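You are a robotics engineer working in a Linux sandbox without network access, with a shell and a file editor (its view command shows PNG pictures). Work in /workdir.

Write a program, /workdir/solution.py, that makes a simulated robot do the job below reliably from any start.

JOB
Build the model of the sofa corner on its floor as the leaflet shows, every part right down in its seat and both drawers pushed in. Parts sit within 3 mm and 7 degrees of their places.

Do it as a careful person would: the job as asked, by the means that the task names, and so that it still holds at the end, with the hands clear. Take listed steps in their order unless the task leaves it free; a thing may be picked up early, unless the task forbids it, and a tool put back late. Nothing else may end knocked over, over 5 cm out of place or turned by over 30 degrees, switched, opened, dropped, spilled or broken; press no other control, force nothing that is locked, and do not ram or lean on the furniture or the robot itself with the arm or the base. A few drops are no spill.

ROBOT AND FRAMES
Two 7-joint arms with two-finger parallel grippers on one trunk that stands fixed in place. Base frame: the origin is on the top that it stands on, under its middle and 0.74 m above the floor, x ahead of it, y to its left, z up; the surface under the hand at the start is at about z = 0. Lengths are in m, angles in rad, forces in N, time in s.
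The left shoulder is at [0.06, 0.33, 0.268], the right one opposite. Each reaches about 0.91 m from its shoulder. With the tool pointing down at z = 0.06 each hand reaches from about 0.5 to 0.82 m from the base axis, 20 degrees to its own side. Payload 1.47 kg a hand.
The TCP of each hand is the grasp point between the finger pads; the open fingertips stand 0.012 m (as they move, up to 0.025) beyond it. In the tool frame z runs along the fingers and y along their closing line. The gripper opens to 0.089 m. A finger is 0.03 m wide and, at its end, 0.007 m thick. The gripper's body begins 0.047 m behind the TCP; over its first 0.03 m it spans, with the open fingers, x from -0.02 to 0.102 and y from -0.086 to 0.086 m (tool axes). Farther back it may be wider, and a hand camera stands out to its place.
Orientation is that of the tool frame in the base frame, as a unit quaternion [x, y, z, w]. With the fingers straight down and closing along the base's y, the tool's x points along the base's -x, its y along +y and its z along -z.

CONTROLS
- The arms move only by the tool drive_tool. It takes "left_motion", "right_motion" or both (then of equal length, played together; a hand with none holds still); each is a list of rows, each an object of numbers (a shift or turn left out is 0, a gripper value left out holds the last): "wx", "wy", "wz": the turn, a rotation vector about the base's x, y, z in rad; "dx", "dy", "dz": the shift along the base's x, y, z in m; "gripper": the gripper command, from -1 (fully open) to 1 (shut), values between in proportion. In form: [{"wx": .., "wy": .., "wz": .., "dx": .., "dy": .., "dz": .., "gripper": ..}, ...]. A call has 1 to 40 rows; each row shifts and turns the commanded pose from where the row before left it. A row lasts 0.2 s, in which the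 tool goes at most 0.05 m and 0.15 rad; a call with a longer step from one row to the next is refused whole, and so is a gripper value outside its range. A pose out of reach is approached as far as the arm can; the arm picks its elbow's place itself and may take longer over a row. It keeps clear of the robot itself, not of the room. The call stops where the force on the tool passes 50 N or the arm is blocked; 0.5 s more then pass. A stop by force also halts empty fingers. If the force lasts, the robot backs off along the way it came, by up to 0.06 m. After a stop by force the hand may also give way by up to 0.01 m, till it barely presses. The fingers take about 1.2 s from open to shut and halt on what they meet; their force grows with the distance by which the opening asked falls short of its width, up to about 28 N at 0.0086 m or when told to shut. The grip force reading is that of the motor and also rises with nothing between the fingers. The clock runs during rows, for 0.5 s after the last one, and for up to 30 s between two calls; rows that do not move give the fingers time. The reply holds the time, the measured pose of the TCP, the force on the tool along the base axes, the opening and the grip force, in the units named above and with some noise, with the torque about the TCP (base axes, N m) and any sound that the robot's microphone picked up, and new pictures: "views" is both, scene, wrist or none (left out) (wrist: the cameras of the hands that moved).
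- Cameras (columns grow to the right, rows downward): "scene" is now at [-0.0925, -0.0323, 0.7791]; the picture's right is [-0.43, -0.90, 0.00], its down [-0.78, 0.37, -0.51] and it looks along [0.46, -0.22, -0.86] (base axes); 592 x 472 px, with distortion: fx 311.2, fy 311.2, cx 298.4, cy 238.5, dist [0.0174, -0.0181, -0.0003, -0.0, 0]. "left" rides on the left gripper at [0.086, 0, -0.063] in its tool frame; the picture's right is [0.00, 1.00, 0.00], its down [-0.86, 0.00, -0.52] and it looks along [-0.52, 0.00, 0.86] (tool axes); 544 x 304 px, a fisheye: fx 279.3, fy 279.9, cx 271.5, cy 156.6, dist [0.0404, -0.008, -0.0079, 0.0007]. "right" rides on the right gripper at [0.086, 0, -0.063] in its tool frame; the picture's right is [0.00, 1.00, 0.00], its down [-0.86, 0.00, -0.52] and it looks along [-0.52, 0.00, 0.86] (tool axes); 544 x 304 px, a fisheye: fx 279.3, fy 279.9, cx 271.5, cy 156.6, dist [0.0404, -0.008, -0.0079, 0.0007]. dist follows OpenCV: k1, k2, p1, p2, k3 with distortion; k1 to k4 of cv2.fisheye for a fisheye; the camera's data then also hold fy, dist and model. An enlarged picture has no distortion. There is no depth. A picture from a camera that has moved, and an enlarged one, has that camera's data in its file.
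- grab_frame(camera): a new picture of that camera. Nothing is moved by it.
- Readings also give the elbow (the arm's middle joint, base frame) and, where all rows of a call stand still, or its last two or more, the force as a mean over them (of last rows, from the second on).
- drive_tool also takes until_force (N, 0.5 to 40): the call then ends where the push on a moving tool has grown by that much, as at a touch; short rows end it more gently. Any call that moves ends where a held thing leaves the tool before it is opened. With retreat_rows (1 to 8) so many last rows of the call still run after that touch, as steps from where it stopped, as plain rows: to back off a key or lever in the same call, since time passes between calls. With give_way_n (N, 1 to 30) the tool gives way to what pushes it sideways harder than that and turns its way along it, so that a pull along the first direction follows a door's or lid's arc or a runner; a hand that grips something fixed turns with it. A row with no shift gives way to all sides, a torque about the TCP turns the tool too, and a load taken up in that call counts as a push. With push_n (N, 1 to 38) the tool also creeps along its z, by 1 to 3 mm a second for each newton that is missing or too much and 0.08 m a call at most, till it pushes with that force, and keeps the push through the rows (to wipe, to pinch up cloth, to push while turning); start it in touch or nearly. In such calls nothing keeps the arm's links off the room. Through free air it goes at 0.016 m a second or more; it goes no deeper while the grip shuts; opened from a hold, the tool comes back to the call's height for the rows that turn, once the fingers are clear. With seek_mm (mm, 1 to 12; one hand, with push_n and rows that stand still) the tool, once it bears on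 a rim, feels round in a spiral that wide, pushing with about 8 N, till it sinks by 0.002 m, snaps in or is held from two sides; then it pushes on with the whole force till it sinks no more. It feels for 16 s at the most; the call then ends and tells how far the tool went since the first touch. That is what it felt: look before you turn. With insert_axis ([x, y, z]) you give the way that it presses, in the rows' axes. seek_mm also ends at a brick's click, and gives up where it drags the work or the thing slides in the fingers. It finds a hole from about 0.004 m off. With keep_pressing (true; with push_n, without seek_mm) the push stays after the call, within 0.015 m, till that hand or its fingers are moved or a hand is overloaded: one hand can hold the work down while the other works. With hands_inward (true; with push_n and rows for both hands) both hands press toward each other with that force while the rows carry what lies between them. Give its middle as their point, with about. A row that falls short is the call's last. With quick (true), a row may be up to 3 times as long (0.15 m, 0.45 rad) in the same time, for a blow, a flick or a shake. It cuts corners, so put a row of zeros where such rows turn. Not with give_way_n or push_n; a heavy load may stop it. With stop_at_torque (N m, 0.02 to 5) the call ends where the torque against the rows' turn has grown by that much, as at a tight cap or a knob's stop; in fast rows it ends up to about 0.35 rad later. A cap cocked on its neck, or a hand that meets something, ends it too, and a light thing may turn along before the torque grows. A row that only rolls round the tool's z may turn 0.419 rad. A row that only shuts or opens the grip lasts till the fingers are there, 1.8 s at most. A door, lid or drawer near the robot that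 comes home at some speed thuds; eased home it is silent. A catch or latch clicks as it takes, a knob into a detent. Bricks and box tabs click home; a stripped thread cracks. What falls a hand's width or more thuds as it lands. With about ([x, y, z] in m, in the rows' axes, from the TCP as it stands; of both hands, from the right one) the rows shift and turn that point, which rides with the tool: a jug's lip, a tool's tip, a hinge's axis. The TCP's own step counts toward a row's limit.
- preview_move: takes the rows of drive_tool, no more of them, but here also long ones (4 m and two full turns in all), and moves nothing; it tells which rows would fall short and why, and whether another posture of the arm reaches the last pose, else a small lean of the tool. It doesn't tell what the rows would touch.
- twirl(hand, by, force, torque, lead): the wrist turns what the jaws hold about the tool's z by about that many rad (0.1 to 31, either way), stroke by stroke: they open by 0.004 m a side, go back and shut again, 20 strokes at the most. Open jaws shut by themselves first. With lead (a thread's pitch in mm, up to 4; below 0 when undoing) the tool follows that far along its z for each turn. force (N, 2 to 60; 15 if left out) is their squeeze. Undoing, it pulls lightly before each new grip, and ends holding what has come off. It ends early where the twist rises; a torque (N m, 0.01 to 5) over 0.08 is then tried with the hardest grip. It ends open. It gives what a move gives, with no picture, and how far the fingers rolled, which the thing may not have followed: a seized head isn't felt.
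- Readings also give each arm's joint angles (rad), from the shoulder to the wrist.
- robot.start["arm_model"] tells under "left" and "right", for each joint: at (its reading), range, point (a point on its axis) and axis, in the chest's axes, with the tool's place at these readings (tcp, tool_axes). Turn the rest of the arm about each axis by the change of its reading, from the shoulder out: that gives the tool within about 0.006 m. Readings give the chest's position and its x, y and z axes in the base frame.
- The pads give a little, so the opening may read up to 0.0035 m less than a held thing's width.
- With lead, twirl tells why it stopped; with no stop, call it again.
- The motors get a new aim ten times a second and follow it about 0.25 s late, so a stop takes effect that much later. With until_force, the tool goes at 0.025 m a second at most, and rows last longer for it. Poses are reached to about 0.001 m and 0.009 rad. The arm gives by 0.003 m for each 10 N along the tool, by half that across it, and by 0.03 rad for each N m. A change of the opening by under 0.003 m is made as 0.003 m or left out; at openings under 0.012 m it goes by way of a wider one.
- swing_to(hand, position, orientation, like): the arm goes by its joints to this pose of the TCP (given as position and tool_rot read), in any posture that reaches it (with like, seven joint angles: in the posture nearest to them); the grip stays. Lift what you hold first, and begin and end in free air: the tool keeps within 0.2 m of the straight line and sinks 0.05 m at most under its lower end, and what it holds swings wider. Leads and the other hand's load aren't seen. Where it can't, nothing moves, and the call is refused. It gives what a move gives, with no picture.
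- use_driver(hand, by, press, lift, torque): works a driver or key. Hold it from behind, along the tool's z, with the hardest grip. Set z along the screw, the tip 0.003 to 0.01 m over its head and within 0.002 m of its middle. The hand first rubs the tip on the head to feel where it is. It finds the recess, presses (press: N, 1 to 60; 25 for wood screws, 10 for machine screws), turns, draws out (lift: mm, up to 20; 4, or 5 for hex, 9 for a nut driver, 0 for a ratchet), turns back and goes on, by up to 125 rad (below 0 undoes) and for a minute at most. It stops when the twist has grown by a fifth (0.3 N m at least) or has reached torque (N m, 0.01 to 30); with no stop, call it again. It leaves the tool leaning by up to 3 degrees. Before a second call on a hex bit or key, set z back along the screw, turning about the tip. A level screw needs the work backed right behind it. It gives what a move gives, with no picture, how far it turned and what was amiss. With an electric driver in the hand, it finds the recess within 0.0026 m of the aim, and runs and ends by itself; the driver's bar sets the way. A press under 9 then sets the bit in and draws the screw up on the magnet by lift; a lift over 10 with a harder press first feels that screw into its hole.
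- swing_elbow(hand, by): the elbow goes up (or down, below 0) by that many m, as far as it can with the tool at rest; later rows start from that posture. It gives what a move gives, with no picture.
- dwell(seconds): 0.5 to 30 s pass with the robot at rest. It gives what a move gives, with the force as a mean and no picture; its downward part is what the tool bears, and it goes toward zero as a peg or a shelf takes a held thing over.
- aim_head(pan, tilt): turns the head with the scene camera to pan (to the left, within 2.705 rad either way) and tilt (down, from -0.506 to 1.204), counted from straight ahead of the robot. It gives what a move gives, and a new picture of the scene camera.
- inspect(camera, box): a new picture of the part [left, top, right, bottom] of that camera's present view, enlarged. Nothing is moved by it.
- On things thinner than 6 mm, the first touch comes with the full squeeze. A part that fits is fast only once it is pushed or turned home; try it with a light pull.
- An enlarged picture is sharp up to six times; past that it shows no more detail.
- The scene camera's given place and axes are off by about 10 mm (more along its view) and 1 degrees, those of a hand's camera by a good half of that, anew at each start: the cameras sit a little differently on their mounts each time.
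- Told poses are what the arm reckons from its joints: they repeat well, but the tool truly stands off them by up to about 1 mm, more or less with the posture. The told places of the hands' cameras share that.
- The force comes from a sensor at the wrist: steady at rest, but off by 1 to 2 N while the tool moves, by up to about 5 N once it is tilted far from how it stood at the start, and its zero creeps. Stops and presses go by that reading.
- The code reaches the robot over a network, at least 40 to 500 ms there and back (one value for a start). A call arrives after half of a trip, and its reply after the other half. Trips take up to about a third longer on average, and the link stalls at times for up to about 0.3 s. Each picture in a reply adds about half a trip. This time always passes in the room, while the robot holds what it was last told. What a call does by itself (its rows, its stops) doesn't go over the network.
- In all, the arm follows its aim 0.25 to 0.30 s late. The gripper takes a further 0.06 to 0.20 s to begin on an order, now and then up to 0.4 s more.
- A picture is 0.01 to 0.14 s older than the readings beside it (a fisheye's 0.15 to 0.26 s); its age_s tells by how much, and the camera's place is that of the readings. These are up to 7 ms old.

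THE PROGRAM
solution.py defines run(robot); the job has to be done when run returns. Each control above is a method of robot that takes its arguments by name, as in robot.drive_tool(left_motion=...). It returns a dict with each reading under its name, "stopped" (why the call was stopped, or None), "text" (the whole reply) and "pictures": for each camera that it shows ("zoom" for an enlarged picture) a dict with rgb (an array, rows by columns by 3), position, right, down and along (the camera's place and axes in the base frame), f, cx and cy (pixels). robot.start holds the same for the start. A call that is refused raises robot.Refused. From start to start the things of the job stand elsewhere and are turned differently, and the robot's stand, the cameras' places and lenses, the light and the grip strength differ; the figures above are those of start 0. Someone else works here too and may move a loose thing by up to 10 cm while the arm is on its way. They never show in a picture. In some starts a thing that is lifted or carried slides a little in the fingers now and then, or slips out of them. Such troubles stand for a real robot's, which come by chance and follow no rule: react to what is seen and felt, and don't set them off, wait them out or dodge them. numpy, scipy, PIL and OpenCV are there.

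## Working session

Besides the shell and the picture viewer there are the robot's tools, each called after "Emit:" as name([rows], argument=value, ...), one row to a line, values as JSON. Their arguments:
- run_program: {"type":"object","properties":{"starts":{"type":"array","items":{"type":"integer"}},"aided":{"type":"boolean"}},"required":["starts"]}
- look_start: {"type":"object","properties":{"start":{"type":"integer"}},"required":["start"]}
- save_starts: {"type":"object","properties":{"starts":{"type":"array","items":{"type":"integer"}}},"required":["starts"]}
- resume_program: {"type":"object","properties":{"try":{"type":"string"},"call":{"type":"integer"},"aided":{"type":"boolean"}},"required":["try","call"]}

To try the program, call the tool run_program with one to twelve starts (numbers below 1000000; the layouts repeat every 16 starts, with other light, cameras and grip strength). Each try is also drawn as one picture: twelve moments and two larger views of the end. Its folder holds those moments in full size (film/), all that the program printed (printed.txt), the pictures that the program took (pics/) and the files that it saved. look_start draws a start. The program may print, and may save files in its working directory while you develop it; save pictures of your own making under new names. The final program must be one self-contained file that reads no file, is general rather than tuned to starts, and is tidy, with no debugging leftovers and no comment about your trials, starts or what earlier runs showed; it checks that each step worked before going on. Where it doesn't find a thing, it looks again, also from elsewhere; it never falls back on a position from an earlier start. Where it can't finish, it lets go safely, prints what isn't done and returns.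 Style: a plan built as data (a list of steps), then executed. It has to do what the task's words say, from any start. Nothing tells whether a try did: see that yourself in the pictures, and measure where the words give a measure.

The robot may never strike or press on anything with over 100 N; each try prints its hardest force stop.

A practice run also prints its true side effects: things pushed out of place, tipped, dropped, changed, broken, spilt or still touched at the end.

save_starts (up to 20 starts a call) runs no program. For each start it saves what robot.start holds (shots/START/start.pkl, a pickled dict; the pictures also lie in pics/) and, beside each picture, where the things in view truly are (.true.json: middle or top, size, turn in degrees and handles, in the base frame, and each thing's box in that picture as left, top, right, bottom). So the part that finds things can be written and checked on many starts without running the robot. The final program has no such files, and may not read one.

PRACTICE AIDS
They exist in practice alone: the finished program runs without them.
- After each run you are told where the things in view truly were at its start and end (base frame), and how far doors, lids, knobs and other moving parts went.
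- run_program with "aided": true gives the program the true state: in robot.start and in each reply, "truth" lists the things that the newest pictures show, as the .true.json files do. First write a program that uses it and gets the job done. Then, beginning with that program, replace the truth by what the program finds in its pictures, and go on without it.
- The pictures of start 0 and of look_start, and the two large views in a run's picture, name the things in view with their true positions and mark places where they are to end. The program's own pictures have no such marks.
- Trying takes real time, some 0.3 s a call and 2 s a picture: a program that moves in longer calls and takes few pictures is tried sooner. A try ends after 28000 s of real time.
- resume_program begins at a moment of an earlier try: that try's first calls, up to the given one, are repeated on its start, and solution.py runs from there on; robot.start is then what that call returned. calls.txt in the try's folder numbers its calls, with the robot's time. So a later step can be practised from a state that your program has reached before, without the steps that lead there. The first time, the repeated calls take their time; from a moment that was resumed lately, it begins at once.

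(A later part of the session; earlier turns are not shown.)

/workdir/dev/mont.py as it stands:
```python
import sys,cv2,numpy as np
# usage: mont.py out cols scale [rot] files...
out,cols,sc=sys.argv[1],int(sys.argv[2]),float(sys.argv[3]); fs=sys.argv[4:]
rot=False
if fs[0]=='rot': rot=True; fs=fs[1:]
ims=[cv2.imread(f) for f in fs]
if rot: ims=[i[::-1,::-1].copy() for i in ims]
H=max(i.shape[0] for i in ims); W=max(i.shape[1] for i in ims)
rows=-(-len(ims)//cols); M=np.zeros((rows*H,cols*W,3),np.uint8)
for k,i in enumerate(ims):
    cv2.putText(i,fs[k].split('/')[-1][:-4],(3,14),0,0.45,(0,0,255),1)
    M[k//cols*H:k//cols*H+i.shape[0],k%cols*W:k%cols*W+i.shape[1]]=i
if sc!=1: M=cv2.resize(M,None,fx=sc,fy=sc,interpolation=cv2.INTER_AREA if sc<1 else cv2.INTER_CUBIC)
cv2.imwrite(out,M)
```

Emit:
run_program(starts=[31,32,35,39,40,34,36,37], aided=true)

```text
start 31: the program ran to its end; ended at 412 s after 281 calls; force stops 0; side effects: none; picture: runs/044_start31/film.png
truly, at the start (base frame, m): model sofa leg middle [0.096, -0.07, 0.02], turned -23.0 degrees; model sofa leg middle [0.073, 0.064, 0.02], turned 39.0 degrees; model sofa leg middle [0.111, 0.014, 0.02], turned 48.0 degrees; model sofa leg middle [0.143, -0.091, 0.02], turned -84.0 degrees; model sofa base middle [0.07, 0.16, 0.012], turned 166.0 degrees; model seat pad middle [0.217, 0.293, 0.007], turned 132.0 degrees; model armrest middle [0.376, 0.25, 0.016], turned -141.0 degrees; model seat pad middle [0.312, 0.115, 0.007], turned 49.0 degrees; model armrest middle [0.342, 0.348, 0.016], turned -40.0 degrees; model sofa back middle [0.538, 0.201, 0.025], turned 7.0 degrees; model table trestle middle [0.306, -0.387, 0.025], turned -76.0 degrees; model table trestle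 middle [0.195, -0.445, 0.025], turned -78.0 degrees; model table top middle [0.124, -0.196, 0.005], turned -117.0 degrees; model lamp stand middle [0.545, -0.616, 0.056], turned 179.0 degrees; model lampshade middle [0.395, -0.622, 0.014], turned -44.0 degrees; model sideboard middle [0.476, -0.266, 0.039], turned -101.0 degrees
truly, at the end (base frame, m): model sofa leg middle [0.096, -0.07, 0.02], turned -23.0 degrees; model sofa leg middle [0.073, 0.064, 0.02], turned 39.0 degrees; model sofa leg middle [0.111, 0.014, 0.02], turned 48.0 degrees; model sofa leg middle [0.143, -0.091, 0.02], turned -84.0 degrees; model sofa base middle [0.07, 0.16, 0.012], turned 166.0 degrees; model seat pad middle [0.217, 0.293, 0.007], turned 132.0 degrees; model armrest middle [0.376, 0.25, 0.016], turned -141.0 degrees; model seat pad middle [0.312, 0.115, 0.007], turned 49.0 degrees; model armrest middle [0.342, 0.348, 0.016], turned -40.0 degrees; model sofa back middle [0.538, 0.201, 0.025], turned 7.0 degrees; model table trestle middle [0.306, -0.387, 0.025], turned -76.0 degrees; model table trestle middle [0.195, -0.445, 0.025], turned -78.0 degrees; model table top middle [0.124, -0.196, 0.005], turned -117.0 degrees; model lamp stand middle [0.545, -0.616, 0.056], turned 179.0 degrees; model lampshade middle [0.395, -0.622, 0.014], turned -44.0 degrees; model sideboard middle [0.367, -0.272, 0.059], turned -90.0 degrees
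left 5 [0.35 0.18 0.82 0.19 0.18]
right 5 [0.54 0.38 0.1  0.14 0.5 ]
428 s
The model is built.

start 32: the program ran to its end; ended at 494 s after 299 calls; force stops 0; side effects: none; picture: runs/044_start32/film.png
truly, at the start (base frame, m): model sofa leg middle [0.103, -0.178, 0.02], turned -41.0 degrees; model sofa leg middle [0.363, -0.011, 0.02], turned -155.0 degrees; model sofa leg middle [0.365, 0.296, 0.02], turned -65.0 degrees; model sofa leg middle [0.581, 0.06, 0.02], turned -95.0 degrees; model sofa base middle [0.294, 0.036, 0.012], turned -88.0 degrees; model seat pad middle [0.435, 0.094, 0.007], turned -94.0 degrees; model armrest middle [0.161, 0.176, 0.016], turned -69.0 degrees; model seat pad middle [0.44, 0.01, 0.007], turned -35.0 degrees; model armrest middle [0.265, 0.18, 0.016], turned -81.0 degrees; model sofa back middle [0.452, -0.23, 0.025], turned -90.0 degrees; model table trestle middle [0.134, -0.47, 0.025], turned -86.0 degrees; model table trestle middle [0.209, -0.496, 0.025], turned -58.0 degrees; model table top middle [0.13, -0.715, 0.005], turned -74.0 degrees; model lamp stand middle [0.374, -0.65, 0.056], turned 41.0 degrees; model lampshade middle [0.143, -0.549, 0.014], turned 105.0 degrees; model sideboard middle [0.328, -0.55, 0.039], turned 128.0 degrees
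truly, at the end (base frame, m): model sofa leg middle [0.103, -0.178, 0.02], turned -41.0 degrees; model sofa leg middle [0.363, -0.011, 0.02], turned -155.0 degrees; model sofa leg middle [0.365, 0.296, 0.02], turned -65.0 degrees; model sofa leg middle [0.581, 0.06, 0.02], turned -95.0 degrees; model sofa base middle [0.294, 0.036, 0.012], turned -88.0 degrees; model seat pad middle [0.435, 0.094, 0.007], turned -94.0 degrees; model armrest middle [0.161, 0.176, 0.016], turned -69.0 degrees; model seat pad middle [0.44, 0.01, 0.007], turned -35.0 degrees; model armrest middle [0.265, 0.18, 0.016], turned -81.0 degrees; model sofa back middle [0.452, -0.23, 0.025], turned -90.0 degrees; model table trestle middle [0.134, -0.47, 0.025], turned -86.0 degrees; model table trestle middle [0.209, -0.496, 0.025], turned -58.0 degrees; model table top middle [0.13, -0.715, 0.005], turned -74.0 degrees; model lamp stand middle [0.374, -0.65, 0.056], turned 41.0 degrees; model lampshade middle [0.143, -0.549, 0.014], turned 105.0 degrees; model sideboard middle [0.367, -0.372, 0.059], turned -90.0 degrees
left 5 [0.71 0.39 0.31 0.52 0.27]
right 5 [0.33 0.34 0.25 0.45 0.28]
453 s
The model is built.

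start 35: the program ran to its end; ended at 559 s after 324 calls; force stops 0; side effects: none; picture: runs/044_start35/film.png
truly, at the start (base frame, m): model sofa leg middle [0.446, 0.23, 0.02], turned 29.0 degrees; model sofa leg middle [0.079, 0.167, 0.02], turned 50.0 degrees; model sofa leg middle [0.121, 0.23, 0.02], turned -71.0 degrees; model sofa leg middle [0.449, 0.314, 0.02], turned 83.0 degrees; model sofa base middle [0.294, 0.256, 0.012], turned -96.0 degrees; model seat pad middle [0.388, 0.433, 0.007], turned -112.0 degrees; model armrest middle [0.56, 0.263, 0.016], turned 63.0 degrees; model seat pad middle [0.382, 0.191, 0.007], turned 87.0 degrees; model armrest middle [0.548, 0.323, 0.016], turned -32.0 degrees; model sofa back middle [0.478, 0.116, 0.025], turned 94.0 degrees; model table trestle middle [0.16, -0.243, 0.025], turned -129.0 degrees; model table trestle middle [0.287, -0.282, 0.025], turned -109.0 degrees; model table top middle [0.069, -0.143, 0.005], turned -85.0 degrees; model lamp stand middle [0.281, -0.48, 0.056], turned -138.0 degrees; model lampshade middle [0.195, -0.323, 0.014], turned -139.0 degrees; model sideboard middle [0.586, -0.373, 0.039], turned -85.0 degrees
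truly, at the end (base frame, m): model sofa leg middle [0.446, 0.23, 0.02], turned 29.0 degrees; model sofa leg middle [0.079, 0.167, 0.02], turned 50.0 degrees; model sofa leg middle [0.121, 0.23, 0.02], turned -71.0 degrees; model sofa leg middle [0.449, 0.314, 0.02], turned 83.0 degrees; model sofa base middle [0.294, 0.256, 0.012], turned -96.0 degrees; model seat pad middle [0.388, 0.433, 0.007], turned -112.0 degrees; model armrest middle [0.56, 0.263, 0.016], turned 63.0 degrees; model seat pad middle [0.382, 0.191, 0.007], turned 87.0 degrees; model armrest middle [0.548, 0.323, 0.016], turned -32.0 degrees; model sofa back middle [0.478, 0.116, 0.025], turned 94.0 degrees; model table trestle middle [0.16, -0.243, 0.025], turned -129.0 degrees; model table trestle middle [0.287, -0.282, 0.025], turned -109.0 degrees; model table top middle [0.069, -0.143, 0.005], turned -85.0 degrees; model lamp stand middle [0.281, -0.48, 0.056], turned -138.0 degrees; model lampshade middle [0.195, -0.323, 0.014], turned -139.0 degrees; model sideboard middle [0.367, -0.172, 0.059], turned -90.0 degrees
left 5 [0.36 0.17 0.31 0.17 0.16]
right 5 [0.59 0.24 0.16 0.3  0.37]
right drawer: the drawer is not clearly seen in its seat.
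503 s
The model is built.

start 39: the program ran to its end; ended at 616 s after 391 calls; force stops 0; side effects: none; picture: runs/044_start39/film.png
truly, at the start (base frame, m): model sofa leg middle [0.132, 0.116, 0.02], turned -154.0 degrees; model sofa leg middle [0.066, 0.191, 0.02], turned -37.0 degrees; model sofa leg middle [0.361, 0.408, 0.02], turned 96.0 degrees; model sofa leg middle [0.291, 0.448, 0.02], turned -87.0 degrees; model sofa base middle [0.312, 0.247, 0.012], turned -105.0 degrees; model seat pad middle [0.472, 0.45, 0.007], turned -102.0 degrees; model armrest middle [0.23, 0.389, 0.016], turned 135.0 degrees; model seat pad middle [0.464, 0.115, 0.007], turned 88.0 degrees; model armrest middle [0.361, 0.475, 0.016], turned 30.0 degrees; model sofa back middle [0.541, 0.295, 0.025], turned -142.0 degrees; model table trestle middle [0.128, -0.142, 0.025], turned -92.0 degrees; model table trestle middle [0.185, -0.335, 0.025], turned -69.0 degrees; model table top middle [0.307, -0.302, 0.005], turned -83.0 degrees; model lamp stand middle [0.1, -0.427, 0.056], turned -54.0 degrees; model lampshade middle [0.254, -0.481, 0.014], turned -132.0 degrees; model sideboard middle [0.394, -0.325, 0.039], turned -100.0 degrees
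truly, at the end (base frame, m): model sofa leg middle [0.132, 0.116, 0.02], turned -154.0 degrees; model sofa leg middle [0.066, 0.191, 0.02], turned -37.0 degrees; model sofa leg middle [0.361, 0.408, 0.02], turned 96.0 degrees; model sofa leg middle [0.291, 0.448, 0.02], turned -87.0 degrees; model sofa base middle [0.312, 0.247, 0.012], turned -105.0 degrees; model seat pad middle [0.472, 0.45, 0.007], turned -102.0 degrees; model armrest middle [0.23, 0.389, 0.016], turned 135.0 degrees; model seat pad middle [0.464, 0.115, 0.007], turned 88.0 degrees; model armrest middle [0.361, 0.475, 0.016], turned 30.0 degrees; model sofa back middle [0.541, 0.295, 0.025], turned -142.0 degrees; model table trestle middle [0.128, -0.142, 0.025], turned -92.0 degrees; model table trestle middle [0.185, -0.335, 0.025], turned -69.0 degrees; model table top middle [0.307, -0.302, 0.005], turned -83.0 degrees; model lamp stand middle [0.1, -0.427, 0.056], turned -54.0 degrees; model lampshade middle [0.254, -0.481, 0.014], turned -132.0 degrees; model sideboard middle [0.367, -0.171, 0.059], turned -90.0 degrees
left 5 [0.26 0.21 0.34 0.19 0.16]
right 5 [0.61 0.28 0.4  0.46 0.49]
On the way with the sideboard: the right arm was stopped: stopped in row 5 (right hand): the held thing left the tool; the commanded pose is now the measured one.
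sideboard: the sideboard slipped out of the fingers.
589 s
The model is built.

start 40: the program ran to its end; ended at 583 s after 319 calls; force stops 0; side effects: none; picture: runs/044_start40/film.png
truly, at the start (base frame, m): model sofa leg middle [0.17, 0.207, 0.02], turned 166.0 degrees; model sofa leg middle [0.496, -0.056, 0.02], turned 74.0 degrees; model sofa leg middle [0.165, -0.001, 0.02], turned 58.0 degrees; model sofa leg middle [0.336, -0.034, 0.02], turned 161.0 degrees; model sofa base middle [0.32, 0.089, 0.012], turned 66.0 degrees; model seat pad middle [0.459, 0.136, 0.007], turned 93.0 degrees; model armrest middle [0.16, 0.116, 0.016], turned -22.0 degrees; model seat pad middle [0.477, -0.152, 0.007], turned 1.0 degrees; model armrest middle [0.456, 0.219, 0.016], turned 19.0 degrees; model sofa back middle [0.567, 0.027, 0.025], turned -74.0 degrees; model table trestle middle [0.235, -0.47, 0.025], turned -77.0 degrees; model table trestle middle [0.159, -0.467, 0.025], turned -54.0 degrees; model table top middle [0.379, -0.538, 0.005], turned -90.0 degrees; model lamp stand middle [0.291, -0.567, 0.056], turned -53.0 degrees; model lampshade middle [0.214, -0.618, 0.014], turned 13.0 degrees; model sideboard middle [0.114, -0.592, 0.039], turned -100.0 degrees
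truly, at the end (base frame, m): model sofa leg middle [0.17, 0.207, 0.02], turned 166.0 degrees; model sofa leg middle [0.496, -0.056, 0.02], turned 74.0 degrees; model sofa leg middle [0.165, -0.001, 0.02], turned 58.0 degrees; model sofa leg middle [0.336, -0.034, 0.02], turned 161.0 degrees; model sofa base middle [0.32, 0.089, 0.012], turned 66.0 degrees; model seat pad middle [0.459, 0.136, 0.007], turned 93.0 degrees; model armrest middle [0.16, 0.116, 0.016], turned -22.0 degrees; model seat pad middle [0.477, -0.152, 0.007], turned 1.0 degrees; model armrest middle [0.456, 0.219, 0.016], turned 19.0 degrees; model sofa back middle [0.567, 0.027, 0.025], turned -74.0 degrees; model table trestle middle [0.235, -0.47, 0.025], turned -77.0 degrees; model table trestle middle [0.159, -0.467, 0.025], turned -54.0 degrees; model table top middle [0.379, -0.538, 0.005], turned -90.0 degrees; model lamp stand middle [0.291, -0.567, 0.056], turned -53.0 degrees; model lampshade middle [0.214, -0.618, 0.014], turned 13.0 degrees; model sideboard middle [0.366, -0.371, 0.059], turned -90.0 degrees
left 5 [0.14 0.12 0.24 0.23 0.14]
right 4 [0.37 0.6  0.31 0.19]
vase: the vase has been moved.
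493 s
The model is built.

start 34: the program ran to its end; ended at 578 s after 313 calls; force stops 0; side effects: none; picture: runs/044_start34/film.png
truly, at the start (base frame, m): model sofa leg middle [0.078, 0.147, 0.02], turned 157.0 degrees; model sofa leg middle [0.338, 0.259, 0.02], turned 160.0 degrees; model sofa leg middle [0.388, 0.183, 0.02], turned 52.0 degrees; model sofa leg middle [0.326, 0.184, 0.02], turned -147.0 degrees; model sofa base middle [0.3, 0.032, 0.012], turned -88.0 degrees; model seat pad middle [0.382, -0.023, 0.007], turned -175.0 degrees; model armrest middle [0.153, -0.075, 0.016], turned -153.0 degrees; model seat pad middle [0.549, 0.0, 0.007], turned 9.0 degrees; model armrest middle [0.397, 0.045, 0.016], turned -106.0 degrees; model sofa back middle [0.552, 0.144, 0.025], turned -161.0 degrees; model table trestle middle [0.116, -0.428, 0.025], turned -94.0 degrees; model table trestle middle [0.215, -0.559, 0.025], turned -123.0 degrees; model table top middle [0.109, -0.51, 0.005], turned -135.0 degrees; model lamp stand middle [0.59, -0.668, 0.056], turned 77.0 degrees; model lampshade middle [0.162, -0.623, 0.014], turned -169.0 degrees; model sideboard middle [0.344, -0.514, 0.039], turned -28.0 degrees
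truly, at the end (base frame, m): model sofa leg middle [0.078, 0.147, 0.02], turned 157.0 degrees; model sofa leg middle [0.338, 0.259, 0.02], turned 160.0 degrees; model sofa leg middle [0.388, 0.183, 0.02], turned 52.0 degrees; model sofa leg middle [0.326, 0.184, 0.02], turned -147.0 degrees; model sofa base middle [0.3, 0.032, 0.012], turned -88.0 degrees; model seat pad middle [0.382, -0.023, 0.007], turned -175.0 degrees; model armrest middle [0.153, -0.075, 0.016], turned -153.0 degrees; model seat pad middle [0.549, 0.0, 0.007], turned 9.0 degrees; model armrest middle [0.397, 0.045, 0.016], turned -106.0 degrees; model sofa back middle [0.552, 0.144, 0.025], turned -161.0 degrees; model table trestle middle [0.116, -0.428, 0.025], turned -94.0 degrees; model table trestle middle [0.215, -0.559, 0.025], turned -123.0 degrees; model table top middle [0.109, -0.51, 0.005], turned -135.0 degrees; model lamp stand middle [0.59, -0.668, 0.056], turned 77.0 degrees; model lampshade middle [0.162, -0.623, 0.014], turned -169.0 degrees; model sideboard middle [0.366, -0.372, 0.059], turned -89.0 degrees
left 5 [0.6  0.46 0.27 0.5  0.53]
right 5 [0.33 0.29 0.35 0.22 0.13]
left drawer: the drawer has been moved.
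480 s
The model is built.

start 36: the program ran to its end; ended at 690 s after 450 calls; force stops 0; side effects: none; picture: runs/044_start36/film.png
truly, at the start (base frame, m): model sofa leg middle [0.425, 0.297, 0.02], turned 161.0 degrees; model sofa leg middle [0.332, 0.465, 0.02], turned -76.0 degrees; model sofa leg middle [0.435, 0.361, 0.02], turned -34.0 degrees; model sofa leg middle [0.161, 0.322, 0.02], turned -122.0 degrees; model sofa base middle [0.318, 0.351, 0.012], turned -103.0 degrees; model seat pad middle [0.206, 0.516, 0.007], turned 77.0 degrees; model armrest middle [0.29, 0.507, 0.016], turned 122.0 degrees; model seat pad middle [0.133, 0.204, 0.007], turned -151.0 degrees; model armrest middle [0.473, 0.117, 0.016], turned 160.0 degrees; model sofa back middle [0.508, 0.452, 0.025], turned 88.0 degrees; model table trestle middle [0.153, -0.095, 0.025], turned -75.0 degrees; model table trestle middle [0.208, -0.25, 0.025], turned -94.0 degrees; model table top middle [0.069, -0.144, 0.005], turned 99.0 degrees; model lamp stand middle [0.234, -0.205, 0.056], turned -166.0 degrees; model lampshade middle [0.361, -0.447, 0.014], turned -4.0 degrees; model sideboard middle [0.477, -0.032, 0.039], turned 89.0 degrees
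truly, at the end (base frame, m): model sofa leg middle [0.425, 0.297, 0.02], turned 161.0 degrees; model sofa leg middle [0.332, 0.465, 0.02], turned -76.0 degrees; model sofa leg middle [0.435, 0.361, 0.02], turned -34.0 degrees; model sofa leg middle [0.161, 0.322, 0.02], turned -122.0 degrees; model sofa base middle [0.318, 0.351, 0.012], turned -103.0 degrees; model seat pad middle [0.206, 0.516, 0.007], turned 77.0 degrees; model armrest middle [0.29, 0.507, 0.016], turned 122.0 degrees; model seat pad middle [0.133, 0.204, 0.007], turned -151.0 degrees; model armrest middle [0.473, 0.117, 0.016], turned 160.0 degrees; model sofa back middle [0.508, 0.452, 0.025], turned 88.0 degrees; model table trestle middle [0.153, -0.095, 0.025], turned -75.0 degrees; model table trestle middle [0.208, -0.25, 0.025], turned -94.0 degrees; model table top middle [0.069, -0.144, 0.005], turned 99.0 degrees; model lamp stand middle [0.234, -0.205, 0.056], turned -166.0 degrees; model lampshade middle [0.361, -0.447, 0.014], turned -4.0 degrees; model sideboard middle [0.366, -0.072, 0.059], turned -90.0 degrees
right 6 [0.45 0.43 0.4  0.27 0.28 0.45]
left 5 [0.17 0.17 0.39 0.15 0.41]
vase: it needs a closer look.
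vase: the vase has shifted in the fingers.
vase: the vase may have toppled.
571 s
The model is built.

start 37: the program ran to its end; ended at 520 s after 322 calls; force stops 0; side effects: none; picture: runs/044_start37/film.png
truly, at the start (base frame, m): model sofa leg middle [0.227, 0.218, 0.02], turned -65.0 degrees; model sofa leg middle [0.112, -0.18, 0.02], turned 147.0 degrees; model sofa leg middle [0.046, -0.182, 0.02], turned -52.0 degrees; model sofa base middle [0.413, 0.233, 0.012], turned 156.0 degrees; model seat pad middle [0.425, -0.188, 0.007], turned 154.0 degrees; model armrest middle [0.122, 0.11, 0.016], turned 60.0 degrees; model seat pad middle [0.248, 0.021, 0.007], turned -133.0 degrees; model armrest middle [0.299, -0.061, 0.016], turned -56.0 degrees; model sofa back middle [0.376, 0.062, 0.025], turned -104.0 degrees; model table trestle middle [0.177, -0.526, 0.025], turned -68.0 degrees; model table trestle middle [0.177, -0.609, 0.025], turned -79.0 degrees; model table top middle [0.032, -0.531, 0.005], turned -64.0 degrees; model lamp stand middle [0.146, -0.687, 0.056], turned 134.0 degrees; model lampshade middle [0.421, -0.486, 0.014], turned -96.0 degrees; model sideboard middle [0.27, -0.552, 0.039], turned -176.0 degrees; model drawer middle [0.271, -0.687, 0.01], turned 113.0 degrees
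truly, at the end (base frame, m): model sofa leg middle [0.227, 0.218, 0.02], turned -65.0 degrees; model sofa leg middle [0.112, -0.18, 0.02], turned 147.0 degrees; model sofa leg middle [0.046, -0.182, 0.02], turned -52.0 degrees; model sofa leg middle [0.082, 0.027, 0.02], turned 98.0 degrees; model sofa base middle [0.413, 0.233, 0.012], turned 156.0 degrees; model seat pad middle [0.425, -0.188, 0.007], turned 154.0 degrees; model armrest middle [0.122, 0.11, 0.016], turned 60.0 degrees; model seat pad middle [0.248, 0.021, 0.007], turned -133.0 degrees; model armrest middle [0.299, -0.061, 0.016], turned -56.0 degrees; model sofa back middle [0.376, 0.062, 0.025], turned -104.0 degrees; model table trestle middle [0.177, -0.526, 0.025], turned -68.0 degrees; model table trestle middle [0.177, -0.609, 0.025], turned -79.0 degrees; model table top middle [0.032, -0.531, 0.005], turned -64.0 degrees; model lamp stand middle [0.146, -0.687, 0.056], turned 134.0 degrees; model lampshade middle [0.421, -0.486, 0.014], turned -96.0 degrees; model sideboard middle [0.316, -0.422, 0.059], turned -90.0 degrees
left 5 [0.23 0.24 0.24 0.23 0.28]
right 4 [0.57 0.42 0.14 0.25]
right drawer: the drawer has been moved.
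493 s
The model is built.
```

```bash
cd /workdir; for s in 31 32 35 39 40 34 36 37; do echo == $s; grep -E "^(held drawer|touch|tilt|nose|borne|pushed|TROUBLE|after|neighbour)" runs/044_start$s/log.txt | cut -c1-150 | sed 's/  */ /g' | awk '/^held drawer/{f=1} f'; done
```

```text
== 31
held drawer [-0.04 0.02 0.05 0.23 -0.47 -0.55] 0.93
touch 0.08
tilt [-0.05 0.01 0. 0.08 2.64 0.1 ] 9.92 0.97
nose False [ 5.37 0.3 0.58 -5.33 1.55 4.13] [ 0.4 0. -0.6] -0.36
borne False [-15.03 0.48 0.38 -5.34 -0.45 4.13] [0.2 0.1 0.1]
pushed True 11.50 [-9.83 0.08 0.88 2.62 -6.5 -5.88] [-0.2 0.1 0. ]
after [-0.27 1.7 -0.26 -0.13 -0.36 -0.54] 0.98 0.25
held drawer [-0.07 -0.03 0.05 -0.08 -0.58 -0.01] 0.96
touch 0.07
tilt [-0.09 0.02 0. -0.36 3.04 0.39] 9.87 0.94
nose False [ 5.29 -0.2 0.74 -8.23 1.61 -2.05] [ 0.3 0.6 -0.9] 0.39
borne False [-15.51 -0.02 0.24 -2.24 -4.41 5.94] [ 0.4 -0.1 0.3]
pushed False 10.50 [-8.41 -0.42 0.54 -2.24 -2.41 -2.06] [-0.2 -0.3 0. ]
after [ 0.13 1.8 -0.25 -0.32 -0.07 -0.23] 0.98 0.17
== 32
held drawer [-0.05 0.06 0.05 0.35 -1.45 -0.99] 0.93
touch -0.09
tilt [-0.01 -0.01 -0. -0.46 -0.07 1.22] 7.14 0.90
nose False [ 5.51 -0.05 1.51 0.48 -0.94 -3.84] [-0.2 0.3 -1.1] 1.03
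borne False [-14.89 -0.82 0.11 0.48 -0.94 -3.84] [-0.4 0.3 0. ]
pushed False 10.50 [-7.89 0.08 0.51 0.48 -0.94 -3.84] [-0.4 0.2 0.1]
after [ 0.52 1.67 -0.26 -0.04 0.05 -0.18] 0.95 0.27
held drawer [ 0.01 0. -0. 0.52 -1.13 -0.47] 0.95
held drawer [-0.08 0.04 0.05 0.06 -1.18 -1.05] 0.91
touch 0.15
tilt [-0.07 0.02 -0. 0.17 -5.4 0.39] 7.18 0.89
nose False [ 5.27 -0.26 0.85 -3.2 -2.24 3.86] [-0.6 0.4 -1. ] 1.07
borne False [-15.23 -0.33 0.15 -3.2 -2.24 -4.14] [-0.2 0.2 0. ]
pushed False 11.50 [-9.23 -0.23 1.05 4.83 3.72 -2.14] [-0.8 0.4 -0.1]
after [ 0.83 1.75 -0.26 -0.18 0.83 1.14] 0.96 0.21
== 35
held drawer [ 0.01 0.01 0.04 0.1 -0.75 -0.15] 0.94
touch -0.11
tilt [ 0.03 0.01 -0. -0.13 -4.16 0.74] 8.81 0.94
nose False [5.39 0.18 0.74 2.39 2.46 4.21] [ 0.2 0.3 -0.8] 0.01
borne False [-15.51 0.12 0.44 2.39 0.46 4.21] [ 0.3 0. -0.3]
pushed False 10.50 [-9.01 0.02 1.34 2.4 0.45 -1.79] [ 0.1 0.2 -0.1]
after [ 0.31 1.04 -0.19 0.19 0.09 -0.13] 0.93 0.31
held drawer [ 0.07 -0.05 -0.01 0.07 -1.06 0.47] 0.91
held drawer [ 0. -0.1 0.06 0.05 -0.85 0.12] 0.96
touch -0.05
tilt [ 0.01 -0.01 0. -0.05 1.43 -0.29] 10.23 0.95
nose False [ 5.71 -0.02 0.97 -2.26 3.27 -4.81] [ 0.4 0.2 -1.7] 0.63
borne False [-14.39 0.32 0.27 -2.26 1.27 -4.81] [ 0.2 0.2 -0.4]
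pushed False 11.00 [-8.99 0.12 0.87 -2.24 1.26 5.19] [ 0.2 0.2 -0.2]
after [ 0.02 2.03 -0.28 -0.45 0.1 0.26] 0.92 0.27
TROUBLE the drawer is not clearly seen in its seat
== 39
held drawer [-0.13 -0.05 0.13 0.1 -1.29 -0.57] 0.98
touch 0.14
tilt [ 0.48 -0.11 -0. -1.39 -13.6 -3.66] 16.47 0.85
nose False [ 5.53 0.34 0.91 -1.3 -1.59 -0.45] [-0.2 0.7 -0.2] -0.39
borne False [-14.97 -0.37 1.01 -1.3 -1.59 -0.45] [-0.4 0.4 0. ]
pushed False 8.00 [-6.27 -0.37 0.31 -1.3 0.41 -0.45] [-0.8 0.6 0. ]
after [ 0.59 1.64 -0.24 -0.23 0.73 1. ] 0.95 0.25
held drawer [-0.01 -0.01 0.12 -0.15 -1.15 -0.74] 0.95
touch 0.14
tilt [-0.11 0.03 0. -0.28 6.62 1.04] 11.88 0.97
nose True [ 4.65 0.4 0.97 -0.1 -1.05 -2.99] [ 0. 0.7 -0.7] 0.67
held drawer [-0.01 0.01 0.01 -0.01 0.2 0.64] 0.96
touch -0.09
tilt [ 0.02 -0.01 -0. -0.37 1.04 1.03] 11.67 0.96
nose False [ 6.26 0.83 0.66 -0.48 1.74 -1.04] [ 0.3 0.1 -0.7] 1.27
borne False [-14.64 0.82 0.56 -0.48 1.74 -1.04] [ 0.3 0.1 -0.5]
pushed False 10.00 [-7.34 0.32 0.46 -0.49 -0.26 -1.04] [-0.3 0.4 -0.1]
after [-0.86 1.63 -0.21 -0.44 -1.6 -2.49] 0.97 0.14
== 40
held drawer [-0.05 -0.01 0.04 -0.32 0.04 -0.33] 0.93
touch -0.06
tilt [ 0.07 0.02 0. 0.13 -0.4 1.16] 10.05 0.96
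nose False [ 5.62 0.68 0.57 -4.33 0.97 -0.35] [ 0.5 -0.8 -0.6] -0.70
borne False [-14.78 0.03 0.27 1.67 -5.03 -0.35] [ 0.3 -0.8 -0.5]
pushed False 12.00 [-9.38 0.23 0.67 -4.33 2.97 -0.35] [ 0.1 -0.5 0.5]
after [-0.87 1.61 -0.24 -0.18 -1.43 -1.96] 0.96 0.28
held drawer [ 0.04 -0.01 0.05 -0.23 -0.51 0.59] 0.97
held drawer [-0. -0.02 0.06 -0.23 0. -0.75] 0.92
touch -0.21
tilt [ 0.06 0.02 -0. -1.06 -10.14 0.64] 11.88 0.92
nose False [ 5.92 0.58 0.5 -2. 0.9 -3.4 ] [ 0. -1.6 0.3] -0.05
borne True [-17.98 0.03 0.3 1.96 -5.12 2.61] [ 1.1 -1.7 0.3]
pushed False 11.00 [-9.28 0.43 1.2 -4.03 2.9 2.59] [ 0.2 -0.9 0.4]
after [-0.83 0.83 -0.12 -0.11 -1.34 -1.75] 0.97 0.30
== 34
held drawer [-0.03 0.04 0.08 0.31 -0.87 -0.54] 0.95
touch -0.03
tilt [-0.01 0.01 0. -0.19 -1.61 0.76] 10.87 0.95
nose False [ 5.64 -0.12 0.71 0.96 -0.64 1.39] [0.1 0.1 0.3] 0.73
borne False [-15.06 0.23 0.61 0.97 1.36 1.39] [ 0.1 0.1 -0.8]
pushed False 11.00 [-8.76 0.23 0.31 0.97 1.36 1.39] [-0.3 0.1 0.3]
after [-0.25 1.64 -0.24 -0.25 -0.54 -0.79] 0.89 0.28
held drawer [-0.1 -0.02 0.09 -0.44 -0.65 0.1 ] 0.93
touch 0.08
tilt [-0.08 0.01 0. -0.34 2.39 0.54] 11.50 0.94
nose True [ 2.48 1.1 0.47 -1.52 -0.33 1.9 ] [ 0.4 -0.1 -0.8] -1.35
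held drawer [ 0.02 0.02 0.05 -0.14 0.15 0.36] 0.94
touch -0.24
tilt [-0.04 -0.01 -0. -0.18 6.55 0.59] 7.62 0.94
nose False [ 6.15 -0.18 0.84 0.14 4.96 -2.95] [-0.2 -0.2 -0.5] 0.46
borne False [-14.45 0.46 0.84 -1.86 2.97 -2.94] [ 0.4 -0.9 0.1]
pushed False 11.50 [-8.85 0.56 0.44 2.15 -1.04 1.03] [-0.1 -0.4 0.8]
after [-0.1 1.37 -0.19 -0.29 -0.15 -0.15] 0.89 0.25
== 36
held drawer [ 0.06 0.05 0.08 0.27 -0.36 -1.21] 0.94
touch 0.18
tilt [-0.01 0.03 0. 0.36 -3.47 1. ] 8.01 0.97
nose False [ 5.21 0.23 0.95 -4.44 -1.87 -5.19] [-0.3 0. -0.5] 0.92
borne False [-15.39 0.37 0.15 -4.44 -1.87 -5.19] [-0.3 -0.2 -1. ]
pushed False 10.50 [-7.69 0.07 0.55 1.57 2.11 -1.2 ] [-1. 0.1 0. ]
after [-0.08 1.69 -0.22 -0.46 -0.15 -0.26] 0.92 0.27
held drawer [ 0.03 0.06 0.07 0.54 -0.18 -2.24] 0.96
touch -0.01
tilt [ 0.01 0.03 0. -0.21 3.51 1.47] 10.91 0.96
nose False [ 5.28 0.28 0.9 -0.03 -2.42 -1.23] [-0.1 -0.3 -1. ] 0.61
borne False [-15.12 -0.48 0.5 -0.03 -2.42 -3.23] [-0.2 -0.5 -1.1]
pushed False 8.00 [-5.92 -0.58 0.9 -0.01 -0.42 -3.24] [-1. -0.1 0.7]
after [ 0.51 1.43 -0.18 -0.44 0.56 0.44] 0.98 0.31
TROUBLE the vase has shifted in the fingers
TROUBLE the vase may have toppled
after [-0.31 0.16 0.56 -6.89 -4.94 -0. ] 0.91 1.00
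== 37
held drawer [-0.05 0. 0.1 0.2 -0.63 -0.22] 0.94
touch -0.10
tilt [ 0.01 0.01 0. 0.36 -5.1 0.9 ] 10.72 0.94
nose False [ 5.17 -0.18 1.04 3.85 3.67 0.66] [ 0.5 0. -0.6] 0.18
borne False [-15.63 -0.25 0.44 -4.17 -2.31 0.66] [ 1. -0.3 -0.1]
pushed False 10.00 [-7.63 0.05 1.04 3.85 3.67 0.66] [-0.2 -0.6 0. ]
after [-0.26 1.45 -0.23 -0.01 -0.62 -1.08] 0.97 0.27
held drawer [-0.02 -0.01 0.03 -0.16 -1.38 -0.41] 0.96
TROUBLE the drawer has been moved
held drawer [-0.05 -0.04 0.07 -0.07 -1.13 0.04] 0.94
touch 0.08
tilt [-0.01 -0.02 -0. -0.01 -1.22 -0.02] 7.99 0.95
nose False [ 5.15 0.14 0.21 4.15 -5.92 -0.45] [ 1. -0.4 -1.3] 0.32
borne False [-15.15 -0.63 0.01 4.15 -5.92 -0.45] [ 0.8 -0.1 -1.4]
pushed False 11.50 [-9.75 -0.13 0.81 -1.85 0.07 -0.46] [ 1.1 -0.2 -0.6]
after [ 0.01 1.06 -0.17 -0.05 -0.08 -0.14] 0.91 0.31
```

```bash
cd /workdir; grep -hE "^after" runs/042_start3[1237]/log.txt runs/042_start4[12]/log.txt | awk '$NF<0.45' | cut -c1-80; for s in 31 32 35 39 40 34 36 37; do echo == $s; grep -E "^review" runs/044_start$s/log.txt | cut -c1-150; done; sed -n '/^review vase/,$p' runs/044_start36/log.txt | cut -c1-170 | head -50
```

```text
after [-0.12  1.75 -0.28 -0.04 -0.21 -0.42] 0.97 0.24
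after [-0.17  0.96 -0.14 -0.14 -0.39 -0.99] 0.98 0.20
after [-0.25  1.34 -0.21 -0.07 -0.82 -1.25] 0.89 0.27
after [-0.41  1.79 -0.24 -0.39 -0.96 -1.5 ] 0.97 0.11
after [-0.04  1.62 -0.23 -0.31 -0.16 -0.23] 0.97 0.27
after [-0.31  1.62 -0.22 -0.36 -0.53 -0.72] 0.86 0.27
after [-0.09  1.25 -0.19 -0.09 -0.46 -0.81] 0.97 0.27
after [ 0.01  1.43 -0.2  -0.28 -0.02 -0.06] 0.91 0.27
after [ 0.36  1.7  -0.25 -0.27  0.45  0.4 ] 0.96 0.32
after [ 0.05  1.71 -0.21 -0.61 -0.   -0.12] 0.86 0.32
after [ 0.21  1.02 -0.17  0.09 -0.39  0.27] 0.97 0.28
after [ 0.69  1.54 -0.22 -0.27  0.97  1.8 ] 0.98 0.23
== 31
review sideboard 0.80/0.21 0.88/0.12 0.80/0.59 0.69/0.69 0.94/0.67 0.91/0.52 [ 0.78  0.48 -0.4 ]
review drawer 0.90/0.66 0.00/0.00 0.96/0.82 0.93/0.79 0.85/0.26 0.91/0.78 [ 1.42  0.55 -0.05]
review drawer 0.00/0.00 0.00/0.00 0.97/0.82 0.86/0.83 0.97/0.27 0.96/0.78 [1.05 0.55 0.18]
review vase 0.00/0.00 0.00/0.00 1.00/0.29 0.99/0.76 0.99/0.84 0.99/0.79 [1.34 0.3  0.26]
== 32
review sideboard 0.73/0.12 0.90/0.21 0.92/0.53 0.66/0.67 0.99/0.49 0.92/0.58 [ 0.79 -0.26 -0.35]
review drawer 0.00/0.00 0.00/0.00 0.94/0.78 0.78/0.78 0.86/0.40 0.89/0.42 [ 1.57 -0.37 -0.25]
review drawer 0.00/0.00 0.00/0.00 0.90/0.78 0.83/0.83 0.95/0.38 0.92/0.46 [ 1.43 -0.09 -0.34]
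review vase 0.00/0.00 0.00/0.00 1.00/0.24 0.99/0.76 0.96/0.89 0.99/0.76 [ 1.57 -0.38  0.4 ]
== 35
review sideboard 0.72/0.15 0.97/0.11 0.76/0.62 0.72/0.61 0.94/0.68 0.81/0.55 [0.97 0.09 0.25]
review drawer 0.94/0.62 0.00/0.00 0.95/0.81 0.96/0.80 0.96/0.25 0.97/0.81 [ 1.68  0.21 -0.19]
review vase 0.00/0.00 0.00/0.00 1.00/0.24 0.99/0.76 0.99/0.83 0.98/0.78 [1.64 0.32 0.64]
review drawer 0.00/0.00 0.00/0.00 0.96/0.82 0.99/0.75 0.98/0.23 0.97/0.81 [ 1.81  0.44 -0.04]
== 39
review sideboard 0.93/0.31 0.91/0.24 0.91/0.83 0.96/0.84 0.98/0.78 0.92/0.82 [0.04 0.36 0.05]
review drawer 0.78/0.80 0.00/0.00 0.86/0.81 0.86/0.79 0.94/0.24 0.95/0.79 [ 1.35  1.28 -0.01]
review drawer 0.00/0.00 0.00/0.00 0.76/0.82 0.87/0.83 0.00/0.00 0.96/0.77 [1.25 2.03 0.35]
review vase 0.00/0.00 0.00/0.00 0.88/0.74 0.99/0.77 0.99/0.82 0.98/0.79 [0.92 0.09 0.46]
review sideboard 0.74/0.25 0.88/0.23 0.76/0.58 0.58/0.74 0.96/0.67 0.74/0.56 [1.29 1.12 0.03]
== 40
review sideboard 0.77/0.18 0.94/0.22 0.90/0.53 0.77/0.67 0.99/0.49 0.93/0.58 [ 0.51  0.73 -0.73]
review drawer 0.00/0.00 0.00/0.00 0.38/0.78 0.99/0.87 0.82/0.44 0.96/0.42 [ 0.78  1.5  -1.06]
review drawer 0.78/0.23 0.00/0.00 0.44/0.78 0.93/0.83 0.90/0.38 0.96/0.46 [ 1.39  1.46 -1.09]
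review vase 0.00/0.00 0.00/0.00 1.00/0.36 0.99/0.78 0.95/0.89 0.97/0.74 [ 0.35  0.67 -0.06]
== 34
review sideboard 0.72/0.21 0.87/0.21 0.89/0.56 0.63/0.68 0.99/0.49 0.92/0.58 [ 0.31 -0.12 -0.35]
review drawer 0.78/0.54 0.00/0.00 0.91/0.78 0.85/1.00 0.95/0.43 0.93/0.45 [ 0.91 -0.08 -0.41]
review vase 0.00/0.00 0.00/0.00 0.91/0.53 0.99/0.78 0.95/0.89 0.99/0.79 [ 0.68 -0.54  0.28]
review drawer 0.00/0.00 0.00/0.00 0.94/0.78 0.74/0.87 0.79/0.39 0.95/0.45 [ 1.13  0.51 -0.17]
== 36
review sideboard 0.97/0.15 0.70/0.68 0.97/0.08 0.60/0.61 0.98/0.67 0.68/0.68 [-0.71  0.09 -0.38]
review drawer 0.00/0.00 0.97/0.81 0.00/0.00 0.92/0.80 0.97/0.29 0.98/0.81 [ 0.36  0.43 -0.44]
review drawer 0.00/0.00 0.97/0.81 0.00/0.00 0.88/0.83 0.97/0.23 0.98/0.81 [ 0.36  0.12 -0.49]
review vase 0.00/0.00 0.36/0.61 0.00/0.00 0.45/0.77 0.42/0.80 0.38/0.79 [ 1.29  0.13 -0.98]
review sideboard 0.94/0.14 0.73/0.68 0.97/0.08 0.67/0.63 0.98/0.67 0.71/0.69 [-0.96  0.23 -0.44]
review drawer 0.00/0.00 0.92/0.81 0.00/0.00 0.87/1.00 0.97/0.29 0.98/0.81 [-0.36  0.42 -0.57]
review drawer 0.00/0.00 0.97/0.81 0.00/0.00 0.84/1.00 0.97/0.29 0.98/0.81 [-0.5   0.02 -0.68]
review sideboard 0.74/0.28 0.00/0.00 0.92/0.32 0.63/0.59 0.71/0.59 0.91/0.61 [-0.02 -0.29 -0.36]
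review drawer 0.00/0.00 0.00/0.00 0.95/0.30 0.93/0.80 0.88/0.81 0.95/0.23 [ 0.74 -0.07  0.03]
review drawer 0.00/0.00 0.00/0.00 0.00/0.00 0.94/0.81 0.92/0.81 0.96/0.21 [ 0.65 -0.38 -0.03]
review vase 0.00/0.00 0.00/0.00 0.00/0.00 0.98/0.77 0.96/0.79 0.99/0.77 [0.11 0.22 0.67]
== 37
review sideboard 0.75/0.17 0.88/0.21 0.89/0.56 0.97/0.76 0.89/0.58 0.52/0.70 [-0.19  0.17 -0.46]
review drawer 0.00/0.00 0.00/0.00 0.88/0.78 0.96/0.65 0.94/0.38 0.92/0.80 [ 0.7   0.06 -0.66]
review vase 0.00/0.00 0.00/0.00 0.99/0.25 0.98/0.87 0.97/0.75 0.97/0.77 [0.1  0.02 0.48]
review drawer 0.00/0.00 0.00/0.00 0.94/0.78 0.91/0.67 0.95/0.39 0.88/0.80 [ 0.77  0.65 -0.68]
review vase 0.00/0.00 0.36/0.61 0.00/0.00 0.45/0.77 0.42/0.80 0.38/0.79 [ 1.29  0.13 -0.98]
== vase t 420.90 459
at seat vase [ 0.39 -1.35 -0.18  7.47 -3.49 -0.02] 0.39 0.77
caught [ -0.35   1.61   2.46  39.55 305.57  -3.21] 0.81
== vase t 452.10 472
seat R vase from [371. -97. 110.] w19 t-18/-0 m9/9 h[0, -8, 14] so19 to [366.3  -97.97  90.4 ] [0. 0. 1.]
look vase [3.07 0.35 0.  ] 0.00 0.63 0.85
grip 18.50 19.00 [-0.15 -0.76  0.29  0.46 -1.46 -0.18] 0.27 0.74 0.51
held vase [ 0.06 -0.02  0.08 -0.14 -0.59 -0.03] 0.47 [ 0.98 -0.76] 0.46 [  -1.79 -140.73] 0.57
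TROUBLE the vase has shifted in the fingers
== vase t 474.70 486
held vase [  -0.27    0.1    -0.82   -0.03 -113.43    0.07] 0.43 [-0.02 -0.33] 0.44 [  -0.82 -113.43] 0.66
set down [-0.11 -0.23  1.47 -0.54  0.19 -0.55]
TROUBLE the vase may have toppled
== vase t 483.50 492
at seat vase [-0.36 -0.45  0.32 -3.77  5.06 -0.03] 0.30 0.77
caught [ -1.77   1.27   5.3  266.93 228.69  -3.14] 0.49
found vase [381.83 -96.92 106.9 ] [-0.  1.  0.] 90.18 ([0.74, 0.79], 0.99)
== vase t 515.50 512
review sideboard 0.94/0.14 0.73/0.68 0.97/0.08 0.67/0.63 0.98/0.67 0.71/0.69 [-0.96  0.23 -0.44]
review drawer 0.00/0.00 0.92/0.81 0.00/0.00 0.87/1.00 0.97/0.29 0.98/0.81 [-0.36  0.42 -0.57]
review drawer 0.00/0.00 0.97/0.81 0.00/0.00 0.84/1.00 0.97/0.29 0.98/0.81 [-0.5   0.02 -0.68]
== vase t 581.00 532
seat L vase from [382. -97. 107.] w19 t-30/60 m9/9 h[0, 6, 27] so19 to [366.3  -97.97  90.4 ] [0. 0. 1.]
look vase [ 1.2  -0.55  0.  ] -0.28 0.95 1.00
grip 18.50 19.00 [-0.09  0.12 -0.26  0.01 -3.59  2.14] 0.00 0.93 0.78
held vase [-0.02 -0.02  0.02 -0.36  0.65 -0.11] 0.93
floor [-0.01 -0.46 -0.03  0.01  0.04 -0.57] [0.47 0.82 0.69] 0.96 0.03
carrier [ 0.15  0.45 -0.02 -0.07  0.03 -1.37] [0.36 0.34 0.4 ] 0.99 0.14
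insert True short 1.07 off [ 0.05  0.5   1.07 -2.75  0.97 -3.12] [-0.2  0.   0.6]
floor [-0.17 -0.52 -0.04  0.    0.05 -0.65] [0.63 0.91 0.69] 0.89 0.01
after [-0.31  0.16  0.56 -6.89 -4.94 -0.  ] 0.91 1.00
review sideboard 0.74/0.28 0.00/0.00 0.92/0.32 0.63/0.59 0.71/0.59 0.91/0.61 [-0.02 -0.29 -0.36]
review drawer 0.00/0.00 0.00/0.00 0.95/0.30 0.93/0.80 0.88/0.81 0.95/0.23 [ 0.74 -0.07  0.03]
review drawer 0.00/0.00 0.00/0.00 0.00/0.00 0.94/0.81 0.92/0.81 0.96/0.21 [ 0.65 -0.38 -0.03]
review vase 0.00/0.00 0.00/0.00 0.00/0.00 0.98/0.77 0.96/0.79 0.99/0.77 [0.11 0.22 0.67]
floor pose [339.99  79.98   0.  ] -89.90
```

```bash
cd /workdir; R=runs/044_start36; grep -E "^(seat|set down)" $R/log.txt | cut -c1-160; sed -n '/^seat R vase/,/^==/p' $R/log.txt | head -14 | cut -c1-150; rm -f pics/m.png; python dev/mont.py pics/m.png 4 0.5 $(ls $R/s0*after_vase.jpg | head -1) $(ls $R/s0*top_side*.jpg) $(ls $R/s0*after_drawer.jpg) $(ls $R/s0*review*.jpg | sed -n 5p)
```

```text
seat R sideboard from [476. -31.  39.] w40 t-0/-0 m9/9 h[0, 0, 59] so22 to [366.25 -71.97  20.  ] [0. 0. 1.]
seat R vase from [ 333. -168.   18.] w19 t-0/-0 m9/9 h[0, -2, 14] so19 to [366.3  -97.97  90.4 ] [0. 0. 1.]
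seat R drawer from [ 347. -360.   10.] w12 t-0/-0 m9/9 h[0, -30, 3] so47 to [357.21 -47.99  66.6 ] [0. 0. 1.]
seat R drawer from [ 390. -259.   10.] w12 t-0/-0 m9/9 h[0, -34, 5] so47 to [357.3  -95.99  66.6 ] [0. 0. 1.]
seat R vase from [371. -97. 110.] w19 t-18/-0 m9/9 h[0, -8, 14] so19 to [366.3  -97.97  90.4 ] [0. 0. 1.]
set down [-0.11 -0.23  1.47 -0.54  0.19 -0.55]
seat L vase from [382. -97. 107.] w19 t-30/60 m9/9 h[0, 6, 27] so19 to [366.3  -97.97  90.4 ] [0. 0. 1.]
seat R vase from [ 333. -168.   18.] w19 t-0/-0 m9/9 h[0, -2, 14] so19 to [366.3  -97.97  90.4 ] [0. 0. 1.]
look vase [ 0.55 -0.03  0.  ] -0.00 0.91 1.00
grip 18.80 19.00 [-0.91  0.19  0.03  2.27 -2.43 -0.28] 0.12 0.96 0.75
held vase [ 0.09 -0.06  0.1  -0.05  1.   -0.01] 0.93
floor [-0.9  -0.5   0.18 -0.05 -0.09  0.17] [0.25 0.34 0.43] 0.83 0.17
carrier [-0.15  0.03 -0.26  0.    0.09  0.67] [0.18 0.19 0.28] 0.96 0.62
insert True short 6.19 off [ 0.54  0.04  6.19  2.32 -0.3   0.07] [ 0.  -0.4  0. ]
held vase [ 0.01  0.01  0.04 -0.16  0.69  0.05] 0.95
floor [-0.76 -0.53  0.13 -0.06 -0.01  0.17] [0.23 0.35 0.43] 0.87 0.16
carrier [-0.11  0.03 -0.28 -0.03  0.15  0.46] [0.18 0.2  0.28] 0.95 0.61
insert True short 0.64 off [-0.33  0.22  0.64  2.56 -0.95  0.21] [ 0.  -0.1  0.4]
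floor [-0.41 -0.64  0.11 -0.14 -0.03 -0.19] [0.18 0.34 0.43] 0.94 0.15
after [-0.55  0.59  0.18 -1.78  3.87 -0.  ] 0.92 0.80
== left drawer t 276.30 403
```

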